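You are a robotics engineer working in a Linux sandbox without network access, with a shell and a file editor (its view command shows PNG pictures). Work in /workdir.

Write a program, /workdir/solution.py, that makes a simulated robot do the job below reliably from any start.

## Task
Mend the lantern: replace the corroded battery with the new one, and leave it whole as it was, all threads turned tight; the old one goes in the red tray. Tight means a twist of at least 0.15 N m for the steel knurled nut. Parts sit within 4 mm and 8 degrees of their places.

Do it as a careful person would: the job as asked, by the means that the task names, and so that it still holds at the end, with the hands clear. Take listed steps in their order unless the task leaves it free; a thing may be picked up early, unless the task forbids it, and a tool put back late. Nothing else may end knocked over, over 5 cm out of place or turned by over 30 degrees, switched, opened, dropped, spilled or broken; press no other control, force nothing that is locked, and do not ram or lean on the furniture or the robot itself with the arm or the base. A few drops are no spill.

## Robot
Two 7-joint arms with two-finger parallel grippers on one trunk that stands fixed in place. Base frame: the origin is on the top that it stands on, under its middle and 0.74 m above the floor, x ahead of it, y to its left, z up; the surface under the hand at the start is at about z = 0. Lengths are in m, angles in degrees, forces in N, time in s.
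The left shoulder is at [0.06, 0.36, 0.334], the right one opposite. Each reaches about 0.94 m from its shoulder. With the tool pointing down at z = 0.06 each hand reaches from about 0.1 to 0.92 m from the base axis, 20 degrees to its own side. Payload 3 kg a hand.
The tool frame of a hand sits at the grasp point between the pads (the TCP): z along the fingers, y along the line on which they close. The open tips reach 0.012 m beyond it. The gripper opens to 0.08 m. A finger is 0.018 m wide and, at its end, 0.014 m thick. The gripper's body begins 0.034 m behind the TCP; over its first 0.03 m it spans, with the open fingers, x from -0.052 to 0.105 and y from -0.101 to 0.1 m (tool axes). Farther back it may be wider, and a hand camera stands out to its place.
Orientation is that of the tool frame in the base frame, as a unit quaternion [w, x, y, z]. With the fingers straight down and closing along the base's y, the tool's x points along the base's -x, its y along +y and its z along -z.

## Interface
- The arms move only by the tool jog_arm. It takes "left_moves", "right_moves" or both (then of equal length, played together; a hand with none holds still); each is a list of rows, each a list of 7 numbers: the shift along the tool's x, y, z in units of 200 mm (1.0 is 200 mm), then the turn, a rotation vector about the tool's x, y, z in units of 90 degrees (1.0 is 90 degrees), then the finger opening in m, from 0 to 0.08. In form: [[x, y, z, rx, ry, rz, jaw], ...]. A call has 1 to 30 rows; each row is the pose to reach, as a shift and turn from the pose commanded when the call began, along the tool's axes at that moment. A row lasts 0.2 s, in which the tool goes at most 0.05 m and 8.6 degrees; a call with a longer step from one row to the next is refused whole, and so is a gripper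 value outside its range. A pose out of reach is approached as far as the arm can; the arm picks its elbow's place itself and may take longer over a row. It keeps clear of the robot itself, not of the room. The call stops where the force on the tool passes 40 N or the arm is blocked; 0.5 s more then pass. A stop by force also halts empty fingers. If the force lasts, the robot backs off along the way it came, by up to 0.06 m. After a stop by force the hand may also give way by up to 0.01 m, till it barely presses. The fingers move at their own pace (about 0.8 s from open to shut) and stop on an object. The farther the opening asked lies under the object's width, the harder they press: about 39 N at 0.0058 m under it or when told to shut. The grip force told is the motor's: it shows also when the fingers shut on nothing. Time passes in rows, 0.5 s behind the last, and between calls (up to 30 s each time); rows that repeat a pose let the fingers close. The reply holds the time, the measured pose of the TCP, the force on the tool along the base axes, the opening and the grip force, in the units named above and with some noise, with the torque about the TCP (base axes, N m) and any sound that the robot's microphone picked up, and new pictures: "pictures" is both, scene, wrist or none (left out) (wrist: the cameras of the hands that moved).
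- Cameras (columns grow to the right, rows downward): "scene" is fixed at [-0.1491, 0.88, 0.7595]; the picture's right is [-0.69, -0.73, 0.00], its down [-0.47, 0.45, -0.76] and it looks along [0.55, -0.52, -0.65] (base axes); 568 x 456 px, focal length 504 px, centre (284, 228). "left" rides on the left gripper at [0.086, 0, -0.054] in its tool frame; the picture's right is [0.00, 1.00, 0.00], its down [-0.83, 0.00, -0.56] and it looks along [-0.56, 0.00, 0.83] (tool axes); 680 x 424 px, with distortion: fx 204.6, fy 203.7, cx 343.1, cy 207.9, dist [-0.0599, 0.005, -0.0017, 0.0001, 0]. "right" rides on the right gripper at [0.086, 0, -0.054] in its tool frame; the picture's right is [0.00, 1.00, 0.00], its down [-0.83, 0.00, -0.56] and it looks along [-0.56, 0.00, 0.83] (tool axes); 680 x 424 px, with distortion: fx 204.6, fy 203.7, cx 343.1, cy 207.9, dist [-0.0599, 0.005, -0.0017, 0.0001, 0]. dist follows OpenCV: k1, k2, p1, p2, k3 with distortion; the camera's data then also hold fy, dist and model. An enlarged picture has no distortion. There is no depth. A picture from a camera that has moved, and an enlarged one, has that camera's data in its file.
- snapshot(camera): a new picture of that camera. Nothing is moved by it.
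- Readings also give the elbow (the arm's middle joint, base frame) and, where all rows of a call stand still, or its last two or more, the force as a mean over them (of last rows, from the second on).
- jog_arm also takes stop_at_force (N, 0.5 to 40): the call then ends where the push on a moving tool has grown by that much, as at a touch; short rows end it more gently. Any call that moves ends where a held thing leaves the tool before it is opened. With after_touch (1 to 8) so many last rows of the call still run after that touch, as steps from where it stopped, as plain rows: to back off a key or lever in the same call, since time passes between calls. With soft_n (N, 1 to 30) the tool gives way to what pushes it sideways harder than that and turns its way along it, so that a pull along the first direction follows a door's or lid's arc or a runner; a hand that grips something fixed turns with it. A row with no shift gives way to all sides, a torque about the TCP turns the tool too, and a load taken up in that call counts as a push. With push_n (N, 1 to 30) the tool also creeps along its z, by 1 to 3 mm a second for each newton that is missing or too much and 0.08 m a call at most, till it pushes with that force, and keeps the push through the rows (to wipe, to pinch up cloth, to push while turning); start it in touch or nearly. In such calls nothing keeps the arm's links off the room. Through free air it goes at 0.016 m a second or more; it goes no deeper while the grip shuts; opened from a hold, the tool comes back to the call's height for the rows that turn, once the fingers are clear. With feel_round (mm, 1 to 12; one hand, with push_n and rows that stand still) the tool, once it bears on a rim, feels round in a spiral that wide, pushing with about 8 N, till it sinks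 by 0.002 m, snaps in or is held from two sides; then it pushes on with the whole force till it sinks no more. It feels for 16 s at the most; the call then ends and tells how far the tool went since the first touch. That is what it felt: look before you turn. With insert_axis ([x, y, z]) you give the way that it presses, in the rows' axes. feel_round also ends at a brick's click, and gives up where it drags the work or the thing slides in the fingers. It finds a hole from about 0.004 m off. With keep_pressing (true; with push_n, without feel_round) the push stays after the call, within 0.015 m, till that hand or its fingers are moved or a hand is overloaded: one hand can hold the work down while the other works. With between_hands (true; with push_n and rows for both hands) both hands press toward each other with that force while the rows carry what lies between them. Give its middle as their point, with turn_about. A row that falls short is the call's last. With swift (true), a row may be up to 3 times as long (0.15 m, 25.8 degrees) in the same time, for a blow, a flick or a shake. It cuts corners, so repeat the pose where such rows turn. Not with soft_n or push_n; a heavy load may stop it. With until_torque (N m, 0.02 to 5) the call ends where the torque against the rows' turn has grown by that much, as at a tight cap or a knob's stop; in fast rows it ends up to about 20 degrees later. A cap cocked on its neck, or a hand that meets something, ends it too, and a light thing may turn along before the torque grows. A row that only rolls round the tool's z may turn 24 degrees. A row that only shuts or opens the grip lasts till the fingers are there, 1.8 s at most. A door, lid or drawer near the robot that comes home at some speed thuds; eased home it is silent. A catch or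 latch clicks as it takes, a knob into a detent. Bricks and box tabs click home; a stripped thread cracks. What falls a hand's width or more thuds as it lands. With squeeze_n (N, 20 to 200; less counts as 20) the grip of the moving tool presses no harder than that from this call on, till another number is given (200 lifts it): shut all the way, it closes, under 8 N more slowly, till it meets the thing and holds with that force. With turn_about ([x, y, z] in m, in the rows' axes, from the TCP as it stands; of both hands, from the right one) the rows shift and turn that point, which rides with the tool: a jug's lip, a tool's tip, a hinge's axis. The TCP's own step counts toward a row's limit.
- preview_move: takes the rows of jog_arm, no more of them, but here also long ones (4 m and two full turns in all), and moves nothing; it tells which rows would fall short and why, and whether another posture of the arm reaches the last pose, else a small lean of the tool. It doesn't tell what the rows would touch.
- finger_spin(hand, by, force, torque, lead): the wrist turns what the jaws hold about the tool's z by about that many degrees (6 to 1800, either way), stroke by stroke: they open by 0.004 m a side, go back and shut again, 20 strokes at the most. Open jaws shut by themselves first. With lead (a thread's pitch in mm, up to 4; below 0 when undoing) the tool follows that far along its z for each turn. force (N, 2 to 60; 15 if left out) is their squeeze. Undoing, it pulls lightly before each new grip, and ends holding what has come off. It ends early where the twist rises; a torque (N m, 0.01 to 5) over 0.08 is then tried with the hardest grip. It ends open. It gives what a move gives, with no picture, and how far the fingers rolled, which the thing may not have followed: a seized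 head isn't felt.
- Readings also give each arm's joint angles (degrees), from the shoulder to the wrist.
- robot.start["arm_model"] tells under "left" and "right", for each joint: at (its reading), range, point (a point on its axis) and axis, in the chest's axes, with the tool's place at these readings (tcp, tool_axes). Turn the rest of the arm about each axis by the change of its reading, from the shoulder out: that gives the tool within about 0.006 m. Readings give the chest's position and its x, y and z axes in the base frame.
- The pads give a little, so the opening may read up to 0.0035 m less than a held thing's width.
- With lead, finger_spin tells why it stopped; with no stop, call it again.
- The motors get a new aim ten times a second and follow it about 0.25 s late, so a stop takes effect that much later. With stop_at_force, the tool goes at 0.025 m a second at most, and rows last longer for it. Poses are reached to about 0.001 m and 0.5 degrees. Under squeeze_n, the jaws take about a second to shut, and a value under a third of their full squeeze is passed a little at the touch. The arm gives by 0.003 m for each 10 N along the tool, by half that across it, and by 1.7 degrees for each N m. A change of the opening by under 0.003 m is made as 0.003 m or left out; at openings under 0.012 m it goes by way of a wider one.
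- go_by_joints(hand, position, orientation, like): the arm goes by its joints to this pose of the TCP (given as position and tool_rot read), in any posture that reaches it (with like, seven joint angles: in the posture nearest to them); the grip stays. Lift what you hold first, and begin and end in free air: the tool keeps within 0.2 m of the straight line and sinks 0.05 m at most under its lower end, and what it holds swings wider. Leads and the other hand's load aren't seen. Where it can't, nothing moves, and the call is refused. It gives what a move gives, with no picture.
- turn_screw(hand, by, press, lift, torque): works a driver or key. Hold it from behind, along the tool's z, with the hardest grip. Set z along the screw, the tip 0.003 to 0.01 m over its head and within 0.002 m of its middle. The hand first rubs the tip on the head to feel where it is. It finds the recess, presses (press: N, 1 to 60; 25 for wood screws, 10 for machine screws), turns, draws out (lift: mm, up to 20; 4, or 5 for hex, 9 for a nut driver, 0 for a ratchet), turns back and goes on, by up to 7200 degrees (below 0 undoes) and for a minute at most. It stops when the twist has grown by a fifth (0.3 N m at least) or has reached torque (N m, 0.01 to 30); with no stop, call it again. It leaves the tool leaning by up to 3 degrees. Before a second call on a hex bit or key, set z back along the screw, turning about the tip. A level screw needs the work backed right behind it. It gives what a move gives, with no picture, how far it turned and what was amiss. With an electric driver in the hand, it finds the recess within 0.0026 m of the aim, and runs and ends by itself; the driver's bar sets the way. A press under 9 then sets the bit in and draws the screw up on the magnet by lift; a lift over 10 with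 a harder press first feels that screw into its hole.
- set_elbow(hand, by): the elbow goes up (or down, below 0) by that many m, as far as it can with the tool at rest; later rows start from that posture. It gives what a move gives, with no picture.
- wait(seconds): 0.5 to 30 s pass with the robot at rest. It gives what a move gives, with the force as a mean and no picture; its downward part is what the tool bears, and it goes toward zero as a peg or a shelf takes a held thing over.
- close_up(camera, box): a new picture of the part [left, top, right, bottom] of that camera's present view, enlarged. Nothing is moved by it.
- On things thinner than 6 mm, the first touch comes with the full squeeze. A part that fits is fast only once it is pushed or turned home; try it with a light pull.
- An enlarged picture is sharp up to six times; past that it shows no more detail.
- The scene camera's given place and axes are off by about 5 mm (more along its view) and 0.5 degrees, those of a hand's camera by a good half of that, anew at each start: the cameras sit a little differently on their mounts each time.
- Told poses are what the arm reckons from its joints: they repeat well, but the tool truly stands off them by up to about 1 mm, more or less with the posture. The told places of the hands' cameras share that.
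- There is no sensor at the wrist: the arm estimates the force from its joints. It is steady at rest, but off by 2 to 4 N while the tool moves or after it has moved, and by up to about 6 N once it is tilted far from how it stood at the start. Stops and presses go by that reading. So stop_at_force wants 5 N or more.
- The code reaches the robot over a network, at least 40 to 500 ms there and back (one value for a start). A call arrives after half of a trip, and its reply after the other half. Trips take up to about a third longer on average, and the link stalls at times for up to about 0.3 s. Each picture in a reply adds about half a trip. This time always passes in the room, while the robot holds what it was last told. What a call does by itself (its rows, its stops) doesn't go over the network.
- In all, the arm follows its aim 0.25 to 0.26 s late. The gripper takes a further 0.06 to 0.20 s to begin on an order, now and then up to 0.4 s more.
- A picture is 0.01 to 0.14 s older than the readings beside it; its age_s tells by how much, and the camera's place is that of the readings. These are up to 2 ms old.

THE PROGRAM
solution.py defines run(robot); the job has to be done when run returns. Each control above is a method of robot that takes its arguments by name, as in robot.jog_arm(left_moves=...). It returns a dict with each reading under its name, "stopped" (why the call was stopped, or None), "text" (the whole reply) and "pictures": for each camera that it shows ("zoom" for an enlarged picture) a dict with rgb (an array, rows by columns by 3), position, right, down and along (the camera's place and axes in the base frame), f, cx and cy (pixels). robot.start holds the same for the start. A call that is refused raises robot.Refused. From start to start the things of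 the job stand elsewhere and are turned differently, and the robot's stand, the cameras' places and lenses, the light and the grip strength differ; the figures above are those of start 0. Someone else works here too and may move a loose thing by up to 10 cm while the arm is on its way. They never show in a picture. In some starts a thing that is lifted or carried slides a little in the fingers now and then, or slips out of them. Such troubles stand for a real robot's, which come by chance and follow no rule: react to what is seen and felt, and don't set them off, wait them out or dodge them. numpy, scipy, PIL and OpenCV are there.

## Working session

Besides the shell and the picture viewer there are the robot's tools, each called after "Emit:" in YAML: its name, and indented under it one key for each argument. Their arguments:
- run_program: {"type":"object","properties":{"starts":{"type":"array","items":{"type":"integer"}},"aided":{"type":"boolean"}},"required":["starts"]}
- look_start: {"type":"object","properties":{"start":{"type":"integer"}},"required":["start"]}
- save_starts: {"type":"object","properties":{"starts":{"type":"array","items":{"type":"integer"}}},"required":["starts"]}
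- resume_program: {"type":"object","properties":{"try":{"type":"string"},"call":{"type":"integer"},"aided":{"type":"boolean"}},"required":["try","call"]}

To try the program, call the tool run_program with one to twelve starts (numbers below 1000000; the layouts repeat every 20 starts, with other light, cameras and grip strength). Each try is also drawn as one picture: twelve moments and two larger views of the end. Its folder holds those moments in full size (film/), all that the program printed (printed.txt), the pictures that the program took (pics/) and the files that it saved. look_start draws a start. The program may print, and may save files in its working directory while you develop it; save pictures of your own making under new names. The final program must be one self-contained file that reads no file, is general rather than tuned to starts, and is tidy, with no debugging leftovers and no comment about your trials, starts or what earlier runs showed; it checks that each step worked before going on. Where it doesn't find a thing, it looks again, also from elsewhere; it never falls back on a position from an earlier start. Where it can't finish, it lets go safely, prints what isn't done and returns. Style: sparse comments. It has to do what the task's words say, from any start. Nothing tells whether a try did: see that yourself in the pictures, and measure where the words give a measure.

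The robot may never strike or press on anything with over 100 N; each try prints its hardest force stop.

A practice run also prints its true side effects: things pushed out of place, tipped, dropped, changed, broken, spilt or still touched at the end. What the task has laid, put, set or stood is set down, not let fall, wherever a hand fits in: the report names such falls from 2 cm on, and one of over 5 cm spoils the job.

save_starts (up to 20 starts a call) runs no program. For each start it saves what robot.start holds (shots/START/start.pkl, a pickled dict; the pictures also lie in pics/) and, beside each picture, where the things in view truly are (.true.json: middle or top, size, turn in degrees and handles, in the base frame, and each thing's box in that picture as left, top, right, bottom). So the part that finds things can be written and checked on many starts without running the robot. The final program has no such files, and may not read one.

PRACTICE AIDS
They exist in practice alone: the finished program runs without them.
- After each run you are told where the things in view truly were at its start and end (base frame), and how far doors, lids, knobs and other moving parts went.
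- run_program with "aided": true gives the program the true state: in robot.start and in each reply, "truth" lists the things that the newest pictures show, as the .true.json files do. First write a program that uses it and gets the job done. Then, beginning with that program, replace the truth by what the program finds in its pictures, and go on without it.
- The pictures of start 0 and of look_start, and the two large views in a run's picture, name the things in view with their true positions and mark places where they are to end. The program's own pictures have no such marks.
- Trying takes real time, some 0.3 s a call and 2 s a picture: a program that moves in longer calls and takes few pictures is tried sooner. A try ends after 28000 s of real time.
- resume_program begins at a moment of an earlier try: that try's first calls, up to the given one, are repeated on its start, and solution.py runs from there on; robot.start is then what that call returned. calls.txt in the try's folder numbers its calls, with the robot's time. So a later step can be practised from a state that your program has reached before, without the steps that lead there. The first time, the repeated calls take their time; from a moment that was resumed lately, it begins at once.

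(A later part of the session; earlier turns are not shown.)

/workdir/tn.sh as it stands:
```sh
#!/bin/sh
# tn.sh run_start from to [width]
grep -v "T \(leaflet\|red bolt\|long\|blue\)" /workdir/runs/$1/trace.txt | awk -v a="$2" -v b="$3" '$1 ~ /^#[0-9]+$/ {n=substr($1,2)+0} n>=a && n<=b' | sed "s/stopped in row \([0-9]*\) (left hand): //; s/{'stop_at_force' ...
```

```bash
cd /workdir && ./tn.sh 056_start317 0 110 150 | cut -c1-170 | head -220
```

```text
  #1 t664 wai0 {'seconds': 0.5} [0.3617, 0.4494, 0.178] yaw -74.5 tilt 0.2 f [-0.6, -0.4, -0.8] w 0.0698 q [-19 -25   4]  
REFIT handle t664
PICK_UP handle t664
SET_RIGHT handle t664
    drag [0.4096 0.2039 0.0672] lean 10 [-0.0564  0.0205  0.    ] to [0.3648 0.1864 0.0379] 107.0
DRAW_OUT handle t664
  #2 t668 jog11  [0.42, 0.2038, 0.1786] yaw -0.1 tilt 9.9 f [-0.5, -0.7, -0.4] w 0.046 q [-12  -8  36]  
  #3 t670 jog2 sf15 [0.4204, 0.2039, 0.1257] yaw 0.2 tilt 10.0 f [-1.1, -1.1, 0.5] w 0.046 q [-13   2  36]  
  #4 t674 jog15 sf7 [0.4099, 0.2038, 0.0671] yaw 0.1 tilt 10.0 f [0.0, 0.7, 1.5] w 0.046 q [-14  13  34]  
  #5 t675 jog2  [0.4122, 0.2037, 0.0704] yaw 0.3 tilt 9.8 f [0.2, -0.9, 9.4] w 0.0203 q [-15  13  35]  
  #6 t678 jog11  [0.3565, 0.2241, 0.0704] yaw 0.2 tilt 9.8 f [3.1, -3.1, 9.4] w 0.0203 q [-18   5  40]  
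  #7 t680 jog2  [0.3563, 0.2242, 0.0702] yaw 0.2 tilt 9.9 f [-1.5, -1.2, -0.2] w 0.046 q [-17   5  40]  
  #8 t681 jog4  [0.3642, 0.2244, 0.1269] yaw -0.2 tilt 10.0 f [-0.9, 1.0, -0.1] w 0.046 q [-15  -9  40]  
EXAMINE handle t681
  #9 t688 jog30  [0.4252, 0.1811, 0.3296] yaw 169.8 tilt 0.6 f [0.7, -0.8, -0.2] w 0.046 q [ 25 -24   1]  
  #10 t689 jog1  [0.4276, 0.1788, 0.3291] yaw 162.2 tilt 0.3 f [-0.5, 1.3, 1.0] w 0.046 q [ 26 -24   0]  
  #11 close_up [241, 109, 441, 233]
  #12 t693 jog16  [0.3466, 0.2683, 0.3298] yaw -77.7 tilt 0.2 f [0.4, -1.3, 0.0] w 0.046 q [  0 -48  16]  
  #13 close_up [248, 111, 441, 232]
  #14 t697 jog16  [0.3087, 0.1534, 0.3299] yaw 42.2 tilt 0.3 f [-0.6, 0.2, 0.7] w 0.046 q [-18 -63  48]  
  #15 close_up [237, 106, 448, 238]
    cands handle half 0.025 3.1s [0.47 0.56 r1 [361 205  21]] [0.15 0.27 r4 [362 201  22]] [0.15 0.24 r0 [362 196  22]] [0.13 0.23 r2 [377 211  38]]
    grip regrasp [41.  0. 11.] w 0.0237 lean 30 effort 0.31 1.1s
    parking [0.0639 0.72   0.0379] rest 1 tip 20 lean 30 cz 0.0 effort 0.21 1.2s
LIFT handle t697
  #16 t705 jog17  [0.3626, 0.1989, 0.1303] yaw -81.8 tilt 30.2 f [-0.7, 0.2, 0.9] w 0.0351 q [-52 -14  92]  
  #17 t707 jog1 sf15 [0.363, 0.1984, 0.1082] yaw -81.6 tilt 29.8 f [0.7, 1.4, 2.8] w 0.0351 q [-66 -16 106]  
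  #18 close_up [247, 190, 438, 309]
    fit HANDLE see [0.3642 0.1902 0.0379] yaw 98.7 tilt 140.0 moved [ 0.8 -0.4  0. ] 0.3 share 0.84 
  #19 t708 jog1  [0.3622, 0.2058, 0.0949] yaw -81.1 tilt 29.9 f [-1.5, -0.9, 1.4] w 0.0351 q [-70 -18 110]  
  #20 t711 jog12 sf7 [0.359, 0.2276, 0.0557] yaw -81.1 tilt 29.9 f [-0.5, -0.7, 0.9] w 0.0351 q [-81 -25 121]  
  #21 t712 jog2  [0.3589, 0.2274, 0.0557] yaw -81.2 tilt 30.1 f [0.3, -0.7, 1.2] w 0.0242 q [-81 -25 121]  
  #22 t714 jog4  [0.3581, 0.2279, 0.0756] yaw -81.2 tilt 30.1 f [0.6, -0.6, 0.7] w 0.0242 q [-74 -22 113]  
SET_DOWN t714
  #23 t721 jog30  [0.2067, 0.6828, 0.212] yaw 134.5 tilt 29.4 f [0.5, 0.3, 1.1] w 0.0242 q [-120  -41   71]  
  #24 t722 jog6  [0.085, 0.7202, 0.213] yaw 179.6 tilt 30.0 f [-0.2, -1.2, 0.3] w 0.0242 q [-142  -46   74]  
  #25 t729 jog4 sf15 [0.0839, 0.7201, 0.0587] yaw 179.7 tilt 29.9 f [-0.2, -0.4, 0.6] w 0.0242 q [-164  -65  113]  
  #26 t734 jog24 sf6 [0.085, 0.7205, 0.0211] yaw -179.6 tilt 30.0 f [-1.4, 0.1, 1.2] w 0.0242 q [-164  -75  118] STOP touch the left forearm leant on 
  #27 t735 jog2  [0.0846, 0.7204, 0.0208] yaw -179.7 tilt 29.9 f [-1.1, 0.1, 0.9] w 0.0359 q [-164  -75  118]  the left forearm leant on something, up
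  #28 t736 jog4  [0.1148, 0.7195, 0.0726] yaw -179.6 tilt 30.0 f [-1.4, -1.5, 1.4] w 0.0359 q [-156  -73  108]  the left forearm leant on something, u
  #29 close_up [214, 160, 469, 319]
    fit HANDLE see [0.0726 0.72   0.0379] yaw 0.3 tilt 140.0 moved [ 8.7 -0.   0. ] 0.3 share 0.66 
EXAMINE handle t736
  #30 t739 jog9  [0.1142, 0.72, 0.3995] yaw -179.8 tilt 29.9 f [-0.4, -0.2, 0.5] w 0.0359 q [-150  -74   58]  
  #31 t744 go_0 {'hand': 'left', 'position': [0.2997, 0.4614, 0.3583], 'orientation': [0.0, 0.0, 1.0, 0.0], 'like': [-5.0, -58.9, -14.5, 160.2, -12.6,
  #32 t748 jog15  [0.0451, 0.7879, 0.3286] yaw -79.7 tilt 0.3 f [-1.6, -0.1, -0.2] w 0.0359 q [-10 -64 -64]  
  #33 close_up [251, 112, 442, 231]
  #34 t752 jog16  [0.0053, 0.6747, 0.3294] yaw 40.4 tilt 0.0 f [0.0, 0.2, 0.6] w 0.0359 q [-48 -59 -44]  
  #35 close_up [238, 105, 449, 237]
  #36 t756 jog16  [0.1247, 0.6958, 0.3305] yaw 160.4 tilt 0.2 f [-2.0, 0.3, 0.5] w 0.0359 q [-64 -38 -14]  
  #37 close_up [240, 110, 440, 234]
    cands handle half 0.025 3.6s [0.55 0.62 r1 [ 60 720  21]] [0.17 0.30 r4 [ 71 719  22]] [0.17 0.29 r0 [ 60 720  22]] [0.16 0.24 r1 [ 75 714  21]]
    grip regrasp [-42.   0.   3.] w 0.0237 lean 50 effort 0.00 0.6s
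    parking [0.3398 0.21   0.    ] rest 0 tip 40 lean 50 cz 0.0 effort 0.06 0.6s
LIFT handle t756
  #38 t766 jog25  [-0.0057, 0.7191, 0.1615] yaw 0.3 tilt 50.3 f [0.3, -0.4, -0.6] w 0.0359 q [-32 -68 -98]  
  #39 t769 jog2 sf15 [-0.0057, 0.7188, 0.1012] yaw 0.2 tilt 50.3 f [-1.3, -0.6, 0.2] w 0.0359 q [ -26  -69 -108]  
  #40 close_up [237, 117, 450, 249]
    fit HANDLE see [0.0758 0.7205 0.0379] yaw 0.3 tilt 140.0 moved [1.9 0.7 0. ] 0.0 share 0.78 
  #41 t771 jog1  [0.0068, 0.7199, 0.0912] yaw 0.3 tilt 50.3 f [-1.7, -0.4, -0.5] w 0.0359 q [ -24  -69 -110]  
  #42 t774 jog12 sf7 [0.0419, 0.7201, 0.0621] yaw 0.2 tilt 49.8 f [-0.4, -0.7, -1.0] w 0.0359 q [ -18  -69 -116]  
  #43 t775 jog2  [0.0418, 0.7201, 0.0621] yaw 0.2 tilt 49.9 f [-0.4, -0.7, -1.1] w 0.0242 q [ -18  -69 -116]  
  #44 t776 jog4  [0.042, 0.7196, 0.082] yaw 0.2 tilt 49.8 f [-1.1, -0.4, -1.2] w 0.0242 q [ -20  -68 -113]  
SET_DOWN t776
  #45 t783 jog28  [0.3434, 0.1929, 0.2771] yaw -80.2 tilt 50.0 f [-0.6, -0.1, 1.7] w 0.0242 q [ 67  -8 -20]  
  #46 t790 jog5 sf15 [0.3433, 0.1931, 0.1017] yaw -79.9 tilt 50.2 f [-0.3, 0.2, 2.6] w 0.0242 q [ 69  16 -24]  
  #47 t796 jog24 sf6 [0.3432, 0.1924, 0.0601] yaw -79.9 tilt 50.2 f [0.1, -0.1, 3.2] w 0.0242 q [ 67  23 -22] STOP touch 
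  #48 t797 jog2  [0.3432, 0.1924, 0.0601] yaw -79.9 tilt 50.2 f [0.1, -0.2, 2.3] w 0.0359 q [ 67  23 -22]  
  #49 t798 jog4  [0.3515, 0.1475, 0.0983] yaw -80.0 tilt 50.1 f [-0.4, 1.2, 3.0] w 0.0359 q [ 68  21 -20]  
  #50 close_up [226, 144, 457, 288]
    fit HANDLE see [0.3393 0.2173 0.    ] yaw 102.7 tilt 0.0 moved [-0.5  7.3  0. ] 2.7 share 0.39 
!! Trouble the handle is not where it was
RECOVER t798
FREE_HAND t798
  #51 t800 jog1  [0.3516, 0.1476, 0.0982] yaw -79.8 tilt 50.1 f [-0.4, 1.3, 3.0] w 0.0359 q [ 68  21 -20]  
  #52 t801 jog2  [0.3516, 0.1476, 0.0982] yaw -79.8 tilt 50.1 f [-0.3, 1.3, 3.0] w 0.0441 q [ 68  21 -20]  
  #53 t802 jog5  [0.3563, 0.1178, 0.1246] yaw -80.0 tilt 50.1 f [-0.3, 1.5, 2.7] w 0.0441 q [ 69  20 -19]  
FIND handle t802
  #54 t808 jog24  [0.4064, 0.1892, 0.3297] yaw 161.7 tilt 0.1 f [-0.9, -0.8, 1.4] w 0.0441 q [ 74 -39 -43]  
  #55 close_up [139, 43, 518, 280]
  #56 t812 jog17  [0.3466, 0.273, 0.3296] yaw -77.9 tilt 0.0 f [0.5, -1.0, 0.3] w 0.0441 q [ 37 -49 -18]  
  #57 close_up [161, 45, 525, 272]
  #58 t816 jog16  [0.2872, 0.1635, 0.3301] yaw 41.9 tilt 0.2 f [0.1, -0.3, 0.4] w 0.0441 q [ 19 -50  20]  
  #59 close_up [134, 23, 556, 286]
    cands handle half 0.13 2.8s [0.62 0.80 r0 [336 229  22]] [0.30 0.49 r1 [338 228  21]] [0.27 0.51 r4 [338 230  22]] [0.24 0.42 r0 [341 236  22]]
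EXAMINE handle t816
  #60 t826 jog30  [0.4004, 0.2085, 0.3295] yaw 172.3 tilt 0.5 f [-0.8, -0.9, 0.3] w 0.0441 q [ 64 -39 -37]  
  #61 t827 jog1  [0.4041, 0.2108, 0.33] yaw 164.5 tilt 0.2 f [-0.5, -1.6, -0.3] w 0.0441 q [ 66 -39 -38]  
  #62 close_up [243, 111, 440, 234]
  #63 t831 jog17  [0.3514, 0.2888, 0.3296] yaw -75.3 tilt 0.2 f [-0.6, -0.9, 1.3] w 0.0441 q [ 30 -48 -15]  
  #64 close_up [228, 102, 426, 226]
  #65 t835 jog16  [0.2944, 0.1729, 0.3304] yaw 44.8 tilt 0.3 f [0.9, 0.2, -1.0] w 0.0441 q [ 12 -51  24]  
  #66 close_up [242, 105, 454, 237]
    cands handle half 0.025 3.9s [0.63 0.79 r0 [336 229  22]] [0.21 0.35 r1 [339 228  21]] [0.18 0.32 r1 [339 231  21]] [0.17 0.32 r4 [337 230  22]]
REFIT handle t835
PICK_UP handle t835
SET_RIGHT handle t835
    grip regrasp [  0. -15.  29.] w 0.0160 lean 0 effort 0.01 0.8s
    parking [0.3398 0.2    0.    ] rest 0 tip 0 lean 0 cz 0.0 effort 0.01 0.9s
LIFT handle t835
  #67 t842 jog7  [0.3504, 0.2322, 0.127] yaw 12.9 tilt 0.1 f [-1.1, 0.7, 1.3] w 0.0281 q [  8 -13  19]  
  #68 t844 jog1 sf15 [0.351, 0.2326, 0.0891] yaw 12.9 tilt 0.1 f [-0.2, -0.2, 1.6] w 0.0281 q [ 5 -3 20]  
  #69 close_up [203, 104, 482, 278]
    fit HANDLE see [0.3364 0.2299 0.    ] yaw 102.8 tilt 0.0 moved [0.5 0.8 0. ] 0.0 share 0.95 
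  #70 t846 jog1  [0.3507, 0.2332, 0.0746] yaw 12.9 tilt 0.1 f [0.5, -0.9, 0.1] w 0.0281 q [ 3  1 20]  
  #71 t849 jog12 sf7 [0.3509, 0.233, 0.029] yaw 12.9 tilt 0.1 f [0.0, -0.8, 1.9] w 0.0281 q [18 14 -1]  
  #72 t850 jog2  [0.3509, 0.2329, 0.0291] yaw 12.9 tilt 0.2 f [0.4, -0.4, 1.0] w 0.016 q [18 14 -1]  
  #73 t852 jog4  [0.3509, 0.2331, 0.0486] yaw 12.9 tilt 0.1 f [1.1, 0.1, -0.7] w 0.016 q [10  9  8]  
SET_DOWN t852
  #74 t854 jog9  [0.3452, 0.2141, 0.0695] yaw 69.5 tilt 0.0 f [-0.2, -0.3, -1.2] w 0.016 q [21  3  6]  
  #75 t855 jog1 sf15 [0.3453, 0.2142, 0.0694] yaw 70.0 tilt 0.0 f [0.3, -0.9, -0.7] w 0.016 q [21  3  6]  
  #76 t859 jog24 sf6 [0.3447, 0.2136, 0.0292] yaw 70.0 tilt 0.2 f [0.7, 0.9, 1.4] w 0.016 q [26 14  0] STOP touch 
  #77 t861 jog2  [0.3446, 0.2136, 0.0292] yaw 70.0 tilt 0.2 f [0.6, 0.9, 1.0] w 0.0281 q [26 14  0]  
  #78 t862 jog4  [0.3446, 0.2141, 0.0889] yaw 70.0 tilt 0.2 f [0.4, 0.5, 0.0] w 0.0281 q [21 -2  7]  
  #79 close_up [203, 105, 482, 279]
    fit HANDLE see [0.339  0.1995 0.    ] yaw 160.0 tilt 0.0 moved [-0.8 -0.5  0. ] -0.0 share 0.96 
EXAMINE handle t862
  #80 t869 jog30  [0.386, 0.1875, 0.3301] yaw -112.8 tilt 0.2 f [0.9, 0.3, 0.5] w 0.0281 q [ 66 -38 -34]  
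  #81 t872 jog11  [0.4058, 0.1749, 0.3295] yaw 160.1 tilt 0.3 f [0.1, 0.1, 0.3] w 0.0281 q [ 86 -44 -51]  
  #82 close_up [240, 109, 441, 235]
  #83 t876 jog17  [0.3442, 0.2625, 0.3301] yaw -79.6 tilt 0.2 f [1.3, -0.7, 1.0] w 0.0281 q [ 47 -51 -25]  
  #84 close_up [240, 108, 432, 228]
  #85 t880 jog16  [0.2857, 0.1537, 0.33] yaw 40.3 tilt 0.2 f [1.1, -0.4, -0.1] w 0.0281 q [ 29 -46  12]  
  #86 close_up [237, 105, 449, 237]
    cands handle half 0.025 3.5s [0.52 0.64 r0 [339 199  22]] [0.16 0.28 r1 [337 200  21]] [0.16 0.31 r4 [339 199  22]] [0.13 0.24 r0 [340 190  22]]
    grip plain [ 0.  0. 38.] w 0.0160 lean 0 effort 0.00 0.1s
LIFT handle t880
  #87 t889 jog20  [0.3393, 0.1997, 0.1268] yaw -110.1 tilt 0.1 f [-0.5, -1.4, 0.6] w 0.0281 q [ 54 -13 -28]  
  #88 t890 jog1 sf15 [0.3388, 0.1987, 0.0977] yaw -110.0 tilt 0.1 f [0.4, -0.9, 0.6] w 0.0281 q [ 57  -5 -30]  
  #89 close_up [215, 123, 471, 283]
    fit HANDLE see [0.3394 0.1987 0.    ] yaw 160.1 tilt 0.0 moved [ 0.4 -0.4  0. ] -0.1 share 0.97 
  #90 t892 jog1  [0.3387, 0.1983, 0.0835] yaw -110.0 tilt 0.2 f [-0.1, 0.8, 1.2] w 0.0281 q [ 60  -1 -30]  
  #91 t895 jog12 sf7 [0.34, 0.1986, 0.038] yaw -110.0 tilt 0.1 f [-0.2, -0.4, 1.6] w 0.0281 q [48 12 -9]  
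  #92 t896 jog2  [0.3399, 0.1984, 0.038] yaw -110.0 tilt 0.1 f [-0.8, -0.5, 5.3] w 0.016 q [48 12 -9]  
  #93 close_up [176, 159, 508, 366]
    fit HANDLE sight [0.3401 0.1991 0.0008] yaw 160.2 tilt 0.1 moved [0.7 0.7 0.4] 0.2 share 0.98 
  #94 t898 jog4  [0.3397, 0.1986, 0.0579] yaw -110.0 tilt 0.1 f [-1.6, -0.5, 0.1] w 0.016 q [ 58   7 -22]  
PUT_ON handle t898
  #95 t903 jog20  [0.4064, 0.4625, 0.2022] yaw 15.1 tilt 0.3 f [-0.6, -0.7, 0.0] w 0.016 q [ 13 -23 -33]  
  #96 t904 jog1 sf15 [0.4067, 0.4613, 0.2] yaw 14.9 tilt 0.3 f [-0.8, 0.3, 1.0] w 0.016 q [ 14 -23 -33]  
  #97 close_up [39, 0, 646, 378]
    fit HANDLE see_hold [0.406  0.4613 0.1619] yaw -74.9 tilt 0.1 moved [ 0.   0.  -0.3] 0.0 share 0.92 
    fit HOODED fit_lantern [0.3625 0.4496 0.    ] yaw -74.5 tilt 0.0 moved [-0.5 -0.4  0. ] 0.5 share 0.79 
    slide [0.  0.  0.3]
  #98 t905 jog2  [0.3622, 0.45, 0.1996] yaw 15.4 tilt 0.1 f [0.2, 0.1, -0.8] w 0.016 q [  8 -32 -30]  
  #99 t909 jog22 sf6 [0.3625, 0.4495, 0.1629] yaw 15.4 tilt 0.1 f [-0.1, 0.5, 2.2] w 0.016 q [  9 -24 -32] STOP touch 
  #100 t910 jog2  [0.3625, 0.4495, 0.1628] yaw 15.4 tilt 0.1 f [-0.4, 0.4, 1.6] w 0.0281 q [  9 -24 -32]  
  #101 t912 jog2  [0.3625, 0.4495, 0.1629] yaw 15.4 tilt 0.1 f [-0.4, 0.4, 1.6] w 0.0281 q [  9 -24 -32]  
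  #102 t913 jog4  [0.3618, 0.4494, 0.2233] yaw 15.4 tilt 0.1 f [0.3, -0.2, 0.5] w 0.0281 q [  8 -36 -28]  
  #103 close_up [166, 63, 520, 283]
    fit LIDDED fit_lantern [0.3624 0.4497 0.    ] yaw -74.5 tilt 0.0 moved [-0.   0.2  0. ] 0.0 share 0.76 
    fit HANDLE see [0.3619 0.4496 0.125 ] yaw -74.5 tilt 0.0 moved [-0.6 -0.2  0. ] -0.1 share 0.97 
REFIT nut t913
PICK_UP nut t913
SET_RIGHT nut t913
    grip plain [ 0.  0. 16.] w 0.0215 lean 0 effort 0.04 0.5s
LIFT nut t913
  #104 t918 jog7  [0.3885, 0.6496, 0.1678] yaw 60.2 tilt 0.3 f [0.2, -0.9, 0.0] w 0.0281 q [  1  -2 -42]  
  #105 t923 jog3 sf15 [0.389, 0.6489, 0.076] yaw 60.3 tilt 0.3 f [0.7, -0.4, -0.2] w 0.0281 q [ -4  16 -33]  
  #106 close_up [275, 168, 411, 253]
    fit NUT see [0.3887 0.65   0.    ] yaw 60.3 tilt 0.0 moved [-0.3  1.   0. ] 0.3 share 0.95 
  #107 t924 jog1  [0.3888, 0.6505, 0.0609] yaw 60.3 tilt 0.3 f [-1.0, -1.0, 1.1] w 0.0281 q [ -6  19 -29]  
  #108 t927 jog12 sf7 [0.3882, 0.6499, 0.0157] yaw 60.3 tilt 0.3 f [-0.6, 1.2, 1.2] w 0.0281 q [-14  27 -19]  
  #109 t928 jog2  [0.3883, 0.6493, 0.0165] yaw 60.3 tilt 0.1 f [0.4, 0.1, -0.1] w 0.0211 q [-14  27 -20]  
  #110 close_up [274, 239, 412, 325]
    fit NUT sight [0.3884 0.6502 0.001 ] yaw 60.2 tilt 0.6 moved [-0.6 -0.1  0.9] 0.0 share 0.94 
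```

```bash
cd /workdir && grep -n "leant" runs/056_start317/trace.txt | cut -c1-500; grep -l "leant" runs/*/trace.txt runs/*/calls.txt runs/*/printed.txt 2>/dev/null; ls runs/056_start317 runs/056_start317/film; sed -n 1,400p src/motion.py
```

```text
38:  #26 t734 jog24 {'stop_at_force': 6} [0.085, 0.7205, 0.0211] yaw -179.6 tilt 30.0 f [-1.4, 0.1, 1.2] tz 0.18 w 0.0242 q [-164  -75  118] STOP stopped in row 20 (left hand): the force on the tool changed the left forearm leant on something, up to 28 N
39:  #27 t735 jog2  [0.0846, 0.7204, 0.0208] yaw -179.7 tilt 29.9 f [-1.1, 0.1, 0.9] tz 0.17 w 0.0359 q [-164  -75  118]  the left forearm leant on something, up to 14 N
40:  #28 t736 jog4  [0.1148, 0.7195, 0.0726] yaw -179.6 tilt 30.0 f [-1.4, -1.5, 1.4] tz 0.12 w 0.0359 q [-156  -73  108]  the left forearm leant on something, up to 14 N
runs/015_start8/trace.txt
runs/020_start4/trace.txt
runs/022_start101/trace.txt
runs/022_start107/trace.txt
runs/024_start123/trace.txt
runs/024_start126/trace.txt
runs/024_start128/trace.txt
runs/050_start281/trace.txt
runs/056_start317/trace.txt
runs/056_start317:
calls.txt
film
film.png
finds.pkl
fits.pkl
height.pkl
pics
printed.txt
solution.py
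trace.txt

runs/056_start317/film:
00_663s.png
01_705s.png
02_744s.png
03_790s.png
04_835s.png
05_880s.png
06_976s.png
07_1036s.png
08_1091s.png
09_1148s.png
10_1210s.png
11_1240s.png
from contextlib import suppress
from functools import cached_property, lru_cache, partial
from itertools import count, product
from operator import itemgetter

import cv2
import numpy as np
from scipy import ndimage
from scipy.spatial import ConvexHull
from scipy.spatial.transform import Rotation

UP = np.array([0.0, 0.0, 1.0])
DOWN = np.diag([-1.0, 1.0, -1.0])


class Trouble(Exception):
    pass


def turn(axis, degrees):
    return Rotation.from_euler(axis, degrees, degrees=True).as_matrix()


def down(yaw, pitch=0.0):
    """Fingers down, hand camera looking toward yaw; pitch leans the wrist that way too."""
    return turn('z', yaw) @ turn('y', pitch) @ DOWN


def wrap(angle, period=360.0):
    return (angle + period / 2) % period - period / 2


def heading(v):
    return np.degrees(np.arctan2(v[..., 1], v[..., 0]))


def yaw_of(R):
    return heading(R[..., 1]) - 90


def lean_of(R):
    return np.arccos(np.clip(-R[..., 2, 2], -1, 1))


def rotvec(R):
    return Rotation.from_matrix(R).as_rotvec()


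def spin(v):
    return Rotation.from_rotvec(v).as_matrix()


class Pose:
    """A pose; for weighing many at once, p and R may be stacks."""

    def __init__(self, p, R=np.eye(3)):
        self.p, self.R = np.array(p, float), R

    def __matmul__(self, other):
        return Pose(self.p + (self.R @ other.p[..., None])[..., 0], self.R @ other.R)

    def __getitem__(self, index):
        return Pose(self.p[index], self.R[index])

    @property
    def origin(self):
        return self.p if self.p.ndim == 1 else self.p[:, None]

    def place(self, points):
        return np.asarray(points, float) @ np.swapaxes(self.R, -1, -2) + self.origin

    def local(self, points):
        return (np.asarray(points, float) - self.origin) @ self.R

    def inverse(self):
        return Pose(self.local(np.zeros(3)), self.R.T)

    def nudged(self, d):
        return Pose(self.p + d[:3], spin(d[3:]) @ self.R)

    def way_to(self, other):
        return np.concatenate([other.p - self.p, rotvec(other.R @ self.R.T)])

    def apart(self, other):
        """Distance and angle."""
        d = self.way_to(other)
        return np.array([np.linalg.norm(d[:3]), np.degrees(np.linalg.norm(d[3:]))])

    def raised(self, height):
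        return Pose(self.p + UP * height, self.R)

    def at_least(self, z):
        return self.raised(max(z - self.p[2], 0))

    def backed(self, length):
        return Pose(self.p - self.R[..., 2] * length, self.R)

    def turned(self, degrees):
        return Pose(self.p, turn('z', degrees) @ self.R)

    @property
    def yaw(self):
        return heading(self.R[:, 0])


def standing(x, y, z=0.0, yaw=0.0):
    return Pose([x, y, z], turn('z', yaw))


def every(places, turns):
    return Pose(np.repeat(places, len(turns), 0), np.tile(turns, (len(places), 1, 1)))


class Arm:
    WRIST, CRANK = 0.207, 0.088
    FOREARM = np.array([(inward, right, rise) for right in np.linspace(-0.07, 0.13, 7)
                        for inward, rise in ((0.03, -0.02), (0.05, -0.05), (0.09, -0.065), (0.14, -0.045), (0.18, -0.01))])

    def __init__(self, robot, hand):
        self.robot, self.hand, self.jaw = robot, hand, 0.08
        self.shoulder = np.add(robot.start['chest position'], robot.start['arm_model'][hand]['point'][0])
        self.mid_roll = -45 if hand == 'left' else 45
        self.read(robot.start)
        self.aim = self.tool

    def read(self, reply):
        w, x, y, z = reply[self.hand + '_tool_rot']
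        self.tool = Pose(reply[self.hand + '_position'], Rotation.from_quat([x, y, z, w]).as_matrix())
        self.width, self.load = reply[self.hand + '_width'], reply[self.hand + '_ft_force'][2]
        self.joints = np.array(reply[self.hand + '_joint angles'])
        return reply['stopped']

    def reaches(self, tool, margin=0.0):
        """Whether the tool can stand so, and come there from above."""
        to_shoulder = np.array([self.shoulder - tool.backed(self.WRIST).p - UP * rise for rise in np.linspace(0, 0.16, 5)])
        along = np.sum(to_shoulder * tool.R[..., 2], -1)
        span = np.hypot(along, np.sqrt(np.sum(to_shoulder ** 2, -1) - along ** 2) - self.CRANK)
        roll = wrap(yaw_of(tool.R) - heading(tool.p - self.shoulder) - self.mid_roll)
        within = (span > 0.219 + margin) & (span < 0.67 - margin) & (along > -0.75 * span)
        return within.all(0) & (np.abs(roll) < 154 - 800 * margin)

    def underside(self, tool, opening):
        """Points under the hand, the wrist and the forearm."""
        wrist = tool.backed(self.WRIST).p
        inward = (self.shoulder - wrist) * [1, 1, 0]
        inward /= np.linalg.norm(inward, axis=-1, keepdims=True)
        axes = np.stack(np.broadcast_arrays(inward, np.cross(UP, inward), UP), -1)
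        return np.concatenate([tool.place(hand_points(opening)), Pose(wrist, axes).place(self.FOREARM)], -2)

    def polar(self, pose):
        """The wrist's bearing, distance and height from the shoulder, the tool's lean, and its roll."""
        wrist = pose.backed(self.WRIST).p - self.shoulder
        R = turn('z', -heading(wrist)) @ pose.R
        lean = np.cross(R[:, 2], UP)
        lean /= np.sinc(lean_of(R) / np.pi)
        roll = wrap(yaw_of(spin(-lean) @ R) - self.mid_roll)
        return np.array([heading(wrist), np.hypot(*wrist[:2]), wrist[2], *lean, roll])

    def from_polar(self, bearing, distance, height, *lean_and_roll):
        *lean, roll = lean_and_roll
        arm = Pose(self.shoulder, turn('z', bearing)) @ Pose([distance, 0, height], spin(lean) @ down(roll + self.mid_roll))
        return arm.backed(-self.WRIST)

    def steps(self, way, step, arc=False):
        """Poses along the way, no more than step apart; with arc, the way leads round the shoulder."""
        poses = []
        for start, end in zip(way, way[1:]):
            def pose(t):
                if arc:
                    return self.from_polar(*(self.polar(start) * (1 - t) + self.polar(end) * t))
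                return start.nudged(start.way_to(end) * t)

            pace = 100 * np.max([pose(t).apart(pose(t + 0.01)) for t in (0, 0.5, 0.99)], 0)
            n = max(1, int(np.ceil(np.max(pace / [step, min(8.0, step * 400)]))))
            poses += [pose(k / n) for k in range(1, n + 1)]
        return poses

    def row(self, pose, jaw):
        step = self.aim.inverse() @ pose
        return [*(step.p / 0.2).tolist(), *(rotvec(step.R) / (np.pi / 2)).tolist(), float(jaw)]

    def jog(self, poses_and_jaws, pressing=False, **options):
        """Returns whether a touch ended the move. Rows count from the commanded pose, which aim keeps track of."""
        rows = [self.row(*item) for item in poses_and_jaws]
        stopped = self.read(self.robot.jog_arm(**{self.hand + '_moves': rows}, **options))
        self.aim, self.jaw = poses_and_jaws[-1]
        miss = np.max(self.aim.apart(self.tool) / [0.002, 1.7]) * (not pressing)
        self.aim = self.aim.nudged(self.aim.way_to(self.tool) * (1.0 if stopped or miss > 1 else 0.0 if pressing else 0.3))
        if stopped and 'force on the tool changed' in stopped:
            return True
        if stopped or miss > 3:
            raise Trouble(stopped or 'the arm fell short')
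        return False

    def go(self, *way, jaw=None, step=0.04, arc=False, **options):
        poses = self.steps([self.aim, *way], step, arc)
        jaw = self.jaw if jaw is None else jaw
        return any(self.jog([(pose, jaw) for pose in poses[k:k + 30]], **options) for k in range(0, len(poses), 30))

    def unwind(self, limit):
        """Back to the pose and posture of the start, if the shoulder has wound itself up beyond the limit."""
        if abs(self.joints[0]) > limit:
            self.go(self.aim.at_least(0.4))
            position, orientation, like = (self.robot.start[f'{self.hand}_{key}'] for key in ('position', 'tool_rot', 'joint angles'))
            self.read(self.robot.go_by_joints(hand=self.hand, position=position, orientation=orientation, like=like))
            self.aim = self.tool

    def grip(self, jaw):
        self.jog([(self.aim, jaw)] * 2)
```

```bash
cd /workdir && cat src/plan.py; cat src/bench.py
```

```text
def cramp(room):
    return np.where(room < 0.002, np.inf, 1000 * np.maximum(0.03 - room, 0) ** 2 + 5 * (room < 0.003))


def cheapest(options, finish):
    """Options are (cost, ...), and finish gives (further cost, ...) for one; returns the least sum with what goes with it."""
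    best = (np.inf,)
    for cost, *option in sorted(options, key=itemgetter(0)):
        if cost >= best[0]:
            break
        further, *result = finish(*option)
        best = min(best, (cost + further, *result), key=itemgetter(0))
    return best


def best_of(costs, poses):
    return (costs.min(), poses[costs.argmin()]) if len(costs) else (np.inf, None)


def chosen(best, complaint):
    if best[0] == np.inf:
        raise Trouble(complaint)
    return best[1] if len(best) == 2 else best[1:]


class Scene:
    """What is known of the things, and the choice of places and grips with room for the arm."""

    def __init__(self, arm):
        self.arm, self.bench = arm, None
        self.tried, self.kept_free, self.missing = [], [], []
        sides = [(0, 90), (90, 90), (0, 180)]
        self.body = Part('lantern', BODY)
        self.carrying = [Grip(UP * 0.162, down(90, pitch), 0.016, pitch / 5000 + (pitch < 25), 0.022) for pitch in range(15, 46, 5)]
        self.old, self.new = (
            Part(name, BATTERY, 360, (0, 0.005), Grip(UP * 0.0995, down(0), 0.047), sides[:2],
                 [('x', 47, (0, 0, 50), (0, 15, 42)), ('y', 47, (0, 0, 50), (15, 0, 42))])
            for name in ('corroded battery', 'new battery'))
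        self.bridge = Part('contact bridge', BRIDGE, 180, (0, 0.105), Grip(UP * 0.0145, down(0), 0.0194), sides,
                           [('y', 19.4, (0, 0, 6), (38, 0, 6)), ('z', 12, (0, 0, 6), (38, 4, 0))])
        self.hood = Part('hood', HOOD, 180, (0, 0.078), Grip(UP * 0.04, down(0), 0.058), sides,
                         [('y', 58, (0, 0, 23.5), (44, 0, 15)), ('z', 47, (0, 0, 23.5), (46, 22, 0))])
        self.handle = Part('handle', HANDLE, 180, (0, 0.125), Grip(UP * 0.038, down(90), 0.016),
                           [(0, 140), (58.5, 87), (-58.5, 87), (0, 180)],
                           [('x', 16, (0, 0, 37), (0, 30, 0)), ('y', 23.7, (0, 0, 3), (42, 0, 0))])
        self.nuts = [Part('nut', NUT, 20, (x * STUD / 1000, 0.131), Grip(UP * 0.016, down(0), 0.0215, play=0.0075),
                          [(0, 90), (0, 180)], [('y', 21.5, (0, 0, 7.5), (0, 0, 3.5), 6), ('z', 14, (0, 0, 7), (0, 0, 0), 6)])
                     for x in (-1, 1)]
        self.tray = Part('red tray', TRAY, 90)
        self.mounted = [self.old, self.bridge, self.hood, self.handle, *self.nuts]
        self.parts = [self.body, *self.mounted, self.new, self.tray]
        self.whole = joined(self.body, self.hood, self.handle, *self.nuts)

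    def things(self, *without):
        return [(HOLLOW_TRAY if part is self.tray else part.shape, part.pose)
                for part in self.parts if part.pose and part not in without]

    def put_lantern(self, pose):
        for part in self.mounted:
            part.pose = pose @ (self.body.pose.inverse() @ part.pose if part.pose else part.seat)
        self.body.pose = pose

    def put(self, part, pose):
        if part is self.body:
            self.put_lantern(pose)
        else:
            part.pose = max(part.alike(pose), key=lambda alike: np.vdot(alike.R, (part.pose or pose).R))

    def lose(self, part, why='is not where it was'):
        self.missing.append(part)
        raise Trouble(f'the {part.name} {why}')

    def seat(self, part):
        return (self.body.pose @ part.seat).raised(part.proud)

    def seated(self, part):
        off = self.seat(part).inverse() @ part.pose
        return part in self.mounted and np.linalg.norm(off.p) < 0.0035 and off.R[2, 2] > 0.998

    def in_tray(self, part):
        return np.abs(self.tray.pose.local(part.middle)[:2]).max() < 0.045

    def fallen(self, height=0.12):
        """The nuts that lie loose on the lantern, above that height."""
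        return [nut for nut in self.nuts if nut not in self.mounted and nut.middle[2] > height]

    def fallen_on(self, part):
        return [nut for nut in self.fallen() if part is self.handle and abs(self.seat(part).local(nut.middle)[1]) < 0.012]

    def room(self, *without):
        return self.bench.room(self.things(*without))

    def handy(self, p):
        """Whether the arm works there without stretching low or coming close to the trunk."""
        away = p - self.arm.shoulder
        return (p[..., 1] > 0.08) & (heading(away) > -50) & (np.linalg.norm(away[..., :2], axis=-1) < 0.5)

    def effort(self, gap, tool, opening, spare=0.004):
        """The cost of bringing the tool there: cramped, unhandy, tried before, or out of reach."""
        way = (tool, tool.backed(HOVER))
        cost = cramp(np.min([gap(self.arm.underside(pose, opening)) for pose in way], 0))
        cost += ~self.handy(tool.p)
        for other in self.tried:
            cost += (np.linalg.norm(tool.p - other.p, axis=-1) < 0.03) & (np.sum(tool.R * other.R, (-1, -2)) > 2.9)
        return np.where(np.all([self.arm.reaches(pose, spare) for pose in way], 0) & (cost < 8), cost, np.inf)

    def spots(self, gap, places, yaws, cloud, tools):
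        """The poses on the places that have room for a cloud of points and for the tool's poses with it, and their costs."""
        spots = every(places[gap(places[:, None]) > 0.01], [turn('z', yaw) for yaw in yaws])
        spots = spots[np.all([self.arm.reaches(spots @ tool) for tool, _ in tools], 0)]
        costs = cramp(gap(spots.place(cloud)) - 0.004)
        for tool, opening in tools:
            spots, costs = spots[costs < np.inf], costs[costs < np.inf]
            costs = np.maximum(costs, self.effort(gap, spots @ tool, opening, 0.008))
        return spots[costs < np.inf], costs[costs < np.inf]

    def bench_spots(self, gap, cloud, tools):
        places = self.bench.cells[::2, ::2]
        spots, costs = self.spots(gap, places[self.handy(places)], range(0, 360, 20), cloud, tools)
        return spots, costs + 3 * np.sum((spots.p - self.body.pose.p) ** 2, 1)

    def parking(self, part, hold, to_go=np.inf):
        """A cost, and the part's pose as it is let go and as it then lies: in the open, and nearer to its plain grip."""
        gap = self.bench.room([*self.things(part), (FILLING, self.tray.pose), *self.kept_free])

        def lay(release, rest, takings):
            spots, costs = self.bench_spots(gap, rest.place(part.shape.cloud), [(release @ hold, hold.opening)])
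            costs -= 0.003 * np.sum((spots @ release).R * part.pose.R, (1, 2))
            cost, *spot = cheapest(takings, lambda grip: best_of(
                costs + self.effort(gap, spots @ rest @ grip, grip.opening, 0.008), spots))
            return cost - takings[0][0], [pose @ way for pose in spot for way in (release, rest)]

        nearer = [[taking for taking in takings if taking[0] < max(to_go, 1)] for takings in part.takings]
        return cheapest([(cost + takings[0][0], release, rest, takings) for rest, takings in zip(part.rests, nearer) if takings
                         for cost, release in part.releases(rest, hold)], lay)

    def tipping(self, part, side):
        """Poses that tilt a part to one end on the bench, with room for what slides off it."""
        way = [part.shape.lying(turn('y', side * angle)) for angle in range(0, 46, 9)]
        tools = [(pose @ part.grip, part.grip.opening) for pose in (way[0], way[-1])]
        spots, costs = self.bench_spots(self.room(part), part.shape.cloud * [2, 1, 0], tools)
        spot = chosen(best_of(costs, spots), f'no room to tilt the {part.name}')
        return [spot @ pose for pose in way]

    def free_place(self, part, hold):
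        return chosen(self.parking(part, hold), f'no free place for the {part.name}')

    def in_reach(self, part):
        """The best ways to lay hold of a part: cost, pose, grip, and the index of a grip that lifts it.

        A nut is taken to stand as suits the grip. A skewed grip only turns the part.
        """
        gap, options = self.room(part), []
        for skew in (0, 15, -15, 30, -30):
            for pose in part.alike(part.pose) if part in self.nuts else [part.pose]:
                costs = part.taking(pose) + part.to_go + (REGRASP + abs(skew) / 30) * bool(skew)
                grips = part.grips.skewed(part.shape, pose, skew) if skew else part.grips
                usable = (costs < np.inf) & (grips.opening < 0.08)
                tools = pose @ grips[usable]
                costs[usable] += self.effort(gap, tools, grips.opening[usable]) - np.sum(tools.R * self.arm.tool.R, (1, 2)) / 400
                if skew:
                    swung = (pose.place(part.shape.cloud) - tools.origin) @ turn('z', -skew) + tools.origin
                    costs[usable] += 2 * (gap(swung) < 0.002)
                options += [(costs[k], pose, grips[k], None if skew else k) for k in foremost(np.where(usable, costs, np.inf), grips, 8)]
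            options = sorted(options, key=itemgetter(0))[:8]
            if options and options[0][0] < REGRASP or part in self.nuts and abs(part.pose.R[2, 2]) > 0.99:
                break
        return options

    def next_grip(self, part):
        """The grip that leads soonest to the plain one, and where it is to set the part down, if anywhere."""
        def finish(pose, grip, k):
            if k is None or k == 0 and part.stands:
                return 0.0, pose, grip if k is None else part.grip, None
            cost, *place = self.parking(part, grip, part.to_go[k])
            return max(cost + REGRASP - part.to_go[k], 0), pose, grip, *place
        cost, *best = cheapest(self.in_reach(part), finish)
        if cost == np.inf:
            self.lose(part, 'is out of reach')
        part.pose, grip, place = best
        return grip, place

    def dragging(self, part):
        """Only for a part that is hemmed in: a tug and a shift that draw it to where the fingers get round it."""
        gap = self.room(part)
        if any(self.effort(gap, pose @ grip, grip.opening) < 6 for _, pose, grip, _ in self.in_reach(part)):
            return None
        tugs = part.tugs()
        tugs = tugs[self.effort(gap, tugs, tugs.opening) + strain(tugs.raised(0.004), tugs.opening) < np.inf]
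        grips = part.grips[foremost(part.taking(part.pose) + part.to_go, part.grips, 40)]

        def finish(shift):
            way = [Pose(step) for step in np.linspace(0, shift.p, 6)]
            if min(gap((step @ part.pose).place(part.shape.cloud)) for step in way[1:]) < 0:
                return (np.inf,)
            return *best_of(tugs.cost + np.max([self.effort(gap, step @ tugs, tugs.opening) for step in way], 0), tugs), shift
        shifts = [(5 * length, Pose(turn('z', yaw)[:, 0] * length)) for yaw in range(0, 360, 20) for length in (0.03, 0.06, 0.09, 0.12)]
        return cheapest([(cost + self.effort(gap, shift @ part.pose @ grips, grips.opening).min(initial=np.inf), shift)
                         for cost, shift in shifts], finish)[1:]

    def lantern_grip(self, *poses):
        gap = self.room(self.body, *self.mounted)
        return chosen(cheapest([(grip.cost, grip) for grip in self.carrying],
                               lambda grip: (max(self.effort(gap, pose @ grip, grip.opening) for pose in poses), grip)),
                      'no grip on the lantern is in reach')

    def lantern_place(self, hold, loose, aside):
        """A place with a free way there and room round a loose part; unless aside, the upright hand reaches all of the lantern."""
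        gap, start = self.room(self.body, *self.mounted), self.body.pose
        tools = [(hold, hold.opening)]
        if not aside:
            tools += [(part.seat @ part.grip, part.grip.opening) for part in (self.old, self.handle)]
            tools += [(nut.seat @ nut.grip.turned(side * STROKE), nut.grip.opening) for nut in self.nuts for side in (-1, 1)]
        places = grid(start.p + [-0.08 if aside else 0.08, 0, 0], (0.14, 0.2), 0.01, 0.0).reshape(-1, 3)
        spots, costs = self.spots(gap, places, start.yaw + np.arange(-60, 61, 10), self.whole.cloud, tools)
        beside = np.linalg.norm((spots.place(BODY.cloud) - loose.middle)[..., :2], axis=-1).min(-1)
        costs += np.linalg.norm(spots.p - start.p, axis=1) + 0.0005 * np.abs(wrap(heading(spots.R[..., 0]) - start.yaw))
        costs += 50 * np.maximum((0.25 if aside else 0.12) - beside, 0) ** 2
        for drag in () if aside else (-15, -30, -45):  # tightening the nuts turns the lantern that way
            costs += 30 * np.maximum(0.01 - gap(spots.turned(drag).place(BODY.cloud)), 0)

        def finish(pose):
            way = np.array([gap((tool @ hold.inverse()).place(self.whole.cloud))
                            for tool in self.arm.steps([start @ hold, pose @ hold], 0.015)]).clip(0.003)
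            return np.mean(cramp(way)) + cramp(2 * way.min()) + 3 * (way.min() == 0.003), pose
        return chosen(cheapest([(costs[k], spots[k]) for k in costs.argsort()[:600]], finish), 'no free place for the lantern')

    def tray_place(self, part, hold):
        """The old battery's pose as it is let go in the tray, leaning no more than reach demands, and as it then stands."""
        gap = self.room(part)
        places = every(self.tray.pose.place(grid((0, 0), (0.02, 0.02), 0.01, 0.004).reshape(-1, 3)), [np.eye(3)])
        outward = turn('z', heading(self.tray.pose.p - self.arm.shoulder))[:, 1]

        def finish(lean, yaw):
            release = part.shape.lying(spin(outward * np.radians(lean)) @ turn('z', yaw))
            cost, place = best_of(self.effort(gap, places @ release @ hold, hold.opening, 0.008)
                                  + np.linalg.norm(places.p - self.tray.pose.p, axis=1), places)
            return cost, place @ release, place @ standing(*release.p[:2], 0, yaw)
        return chosen(cheapest([(0.01 * lean + 0.0001 * abs(wrap(yaw - part.pose.yaw)), lean, yaw)
                                for lean, yaw in product(range(0, 17, 2), range(0, 360, 15))], finish),
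                      'the tray is out of reach')


class Bench:
    """Heights of all that stands on the bench, carved from where the pictures show its bare top."""
    CELL, LEVEL, LEVELS, LOW = 0.005, 0.01, 28, 0.075

    def __init__(self, views, shoulder, chest, known):
        self.cells = grid(shoulder[:2] + [0.3, 0.0], (0.36, 0.55), self.CELL, 0.0)
        self.height = np.full(self.cells.shape[:2], self.LEVELS * self.LEVEL, np.float32)
        for z in np.arange(self.LEVELS)[::-1] * self.LEVEL:
            self.height[np.max([lookup(v.bare, v.project(self.cells + UP * z)) for v in views], 0) > 0.55] = z
        tints = [lookup(chroma(v.smooth), v.project(self.cells)) - v.lens.cast for v in views]
        sheet = ndimage.binary_opening(np.sum(np.linalg.norm(tints - CARDBOARD, axis=-1) < 0.06, 0) > 2, iterations=2)
        self.height[ndimage.binary_dilation(sheet, iterations=4) & (self.height > 0)] = 0.003
        explained = np.max([self.cover(*thing) for thing in known], 0) > 0
        near = ndimage.binary_dilation(explained, iterations=14)
        explained[near] |= ~np.any([v.unhidden(self.cells[near], known) for v in views], 0)
        self.height[ndimage.distance_transform_edt(~explained) < 4] = 0
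        self.height[:2] = self.LEVEL  # the bench ends behind the shoulder
        for column, radius, height in ((shoulder, 0.11, 0.01), (shoulder, 0.075, 0.28), (chest, 0.09, 0.08)):
            self.height[np.linalg.norm((self.cells - column)[..., :2], axis=2) < radius] = height

    def index(self, points):
        return tuple(np.clip((points[..., k] - self.cells[0, 0, k]) / self.CELL + 0.5, 0, size - 1).astype(np.int32)
                     for k, size in enumerate(self.height.shape))

    def cover(self, shape, pose):
        height = np.zeros_like(self.height)
        for _, points in shape.pieces:
            corners = pose.place(points / 1000)
            piece = np.zeros_like(height)
            outline = cv2.convexHull(np.stack(self.index(corners)[::-1], -1).astype(np.int32))
            cv2.fillConvexPoly(piece, outline, float(corners[:, 2].max()))
            height = np.maximum(height, piece)
        return height

    def odds(self, places, ledge, views):
        """How likely a part shows at each place, lying ledge above the top: that takes low clutter under it."""
        rays = np.linspace(places, [[view.camera().p] for view in views], 16)[3:-3]
        shown = np.all(self.height[self.index(rays)] < rays[..., 2], 0).mean(0)
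        clutter = ndimage.maximum_filter(self.height, 9 if ledge else 5)[self.index(places)]
        borne = (ledge <= clutter) & ((clutter < self.LOW) | (ledge == 0))
        return shown * borne / (1 + (np.maximum(clutter, places[:, 2]) > 0.015))

    def level_under(self, shape, pose):
        """Carving makes clutter seem higher than it is; a part that lies on it shows its true height."""
        underside, low = pose.place(shape.corners)[:, 2].min(), (0 < self.height) & (self.height < self.LOW)
        if underside > 0.008:
            under = ndimage.binary_dilation(self.cover(shape, pose) * low, iterations=12, mask=low)
            self.height[under] = np.minimum(self.height[under], underside)

    def room(self, things):
        """A function that tells how near a set of points comes to anything as high as they."""
        height = np.max([self.height, *[self.cover(*thing) for thing in things]], 0)
        layers = [(height <= max(z - 0.002, 0)).astype(np.uint8) for z in np.arange(0, 0.3, 0.0025)]
        gaps = (np.minimum([cv2.distanceTransform(layer, cv2.DIST_L2, 5) for layer in layers], 40) - 0.5) * self.CELL

        def gap(points):
            level, (i, j) = np.clip(points[..., 2] / 0.0025, 0, len(layers) - 1).astype(np.int32), self.index(points)
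            return gaps.take((level * gaps.shape[1] + i) * gaps.shape[2] + j).min(-1)
        return gap
```

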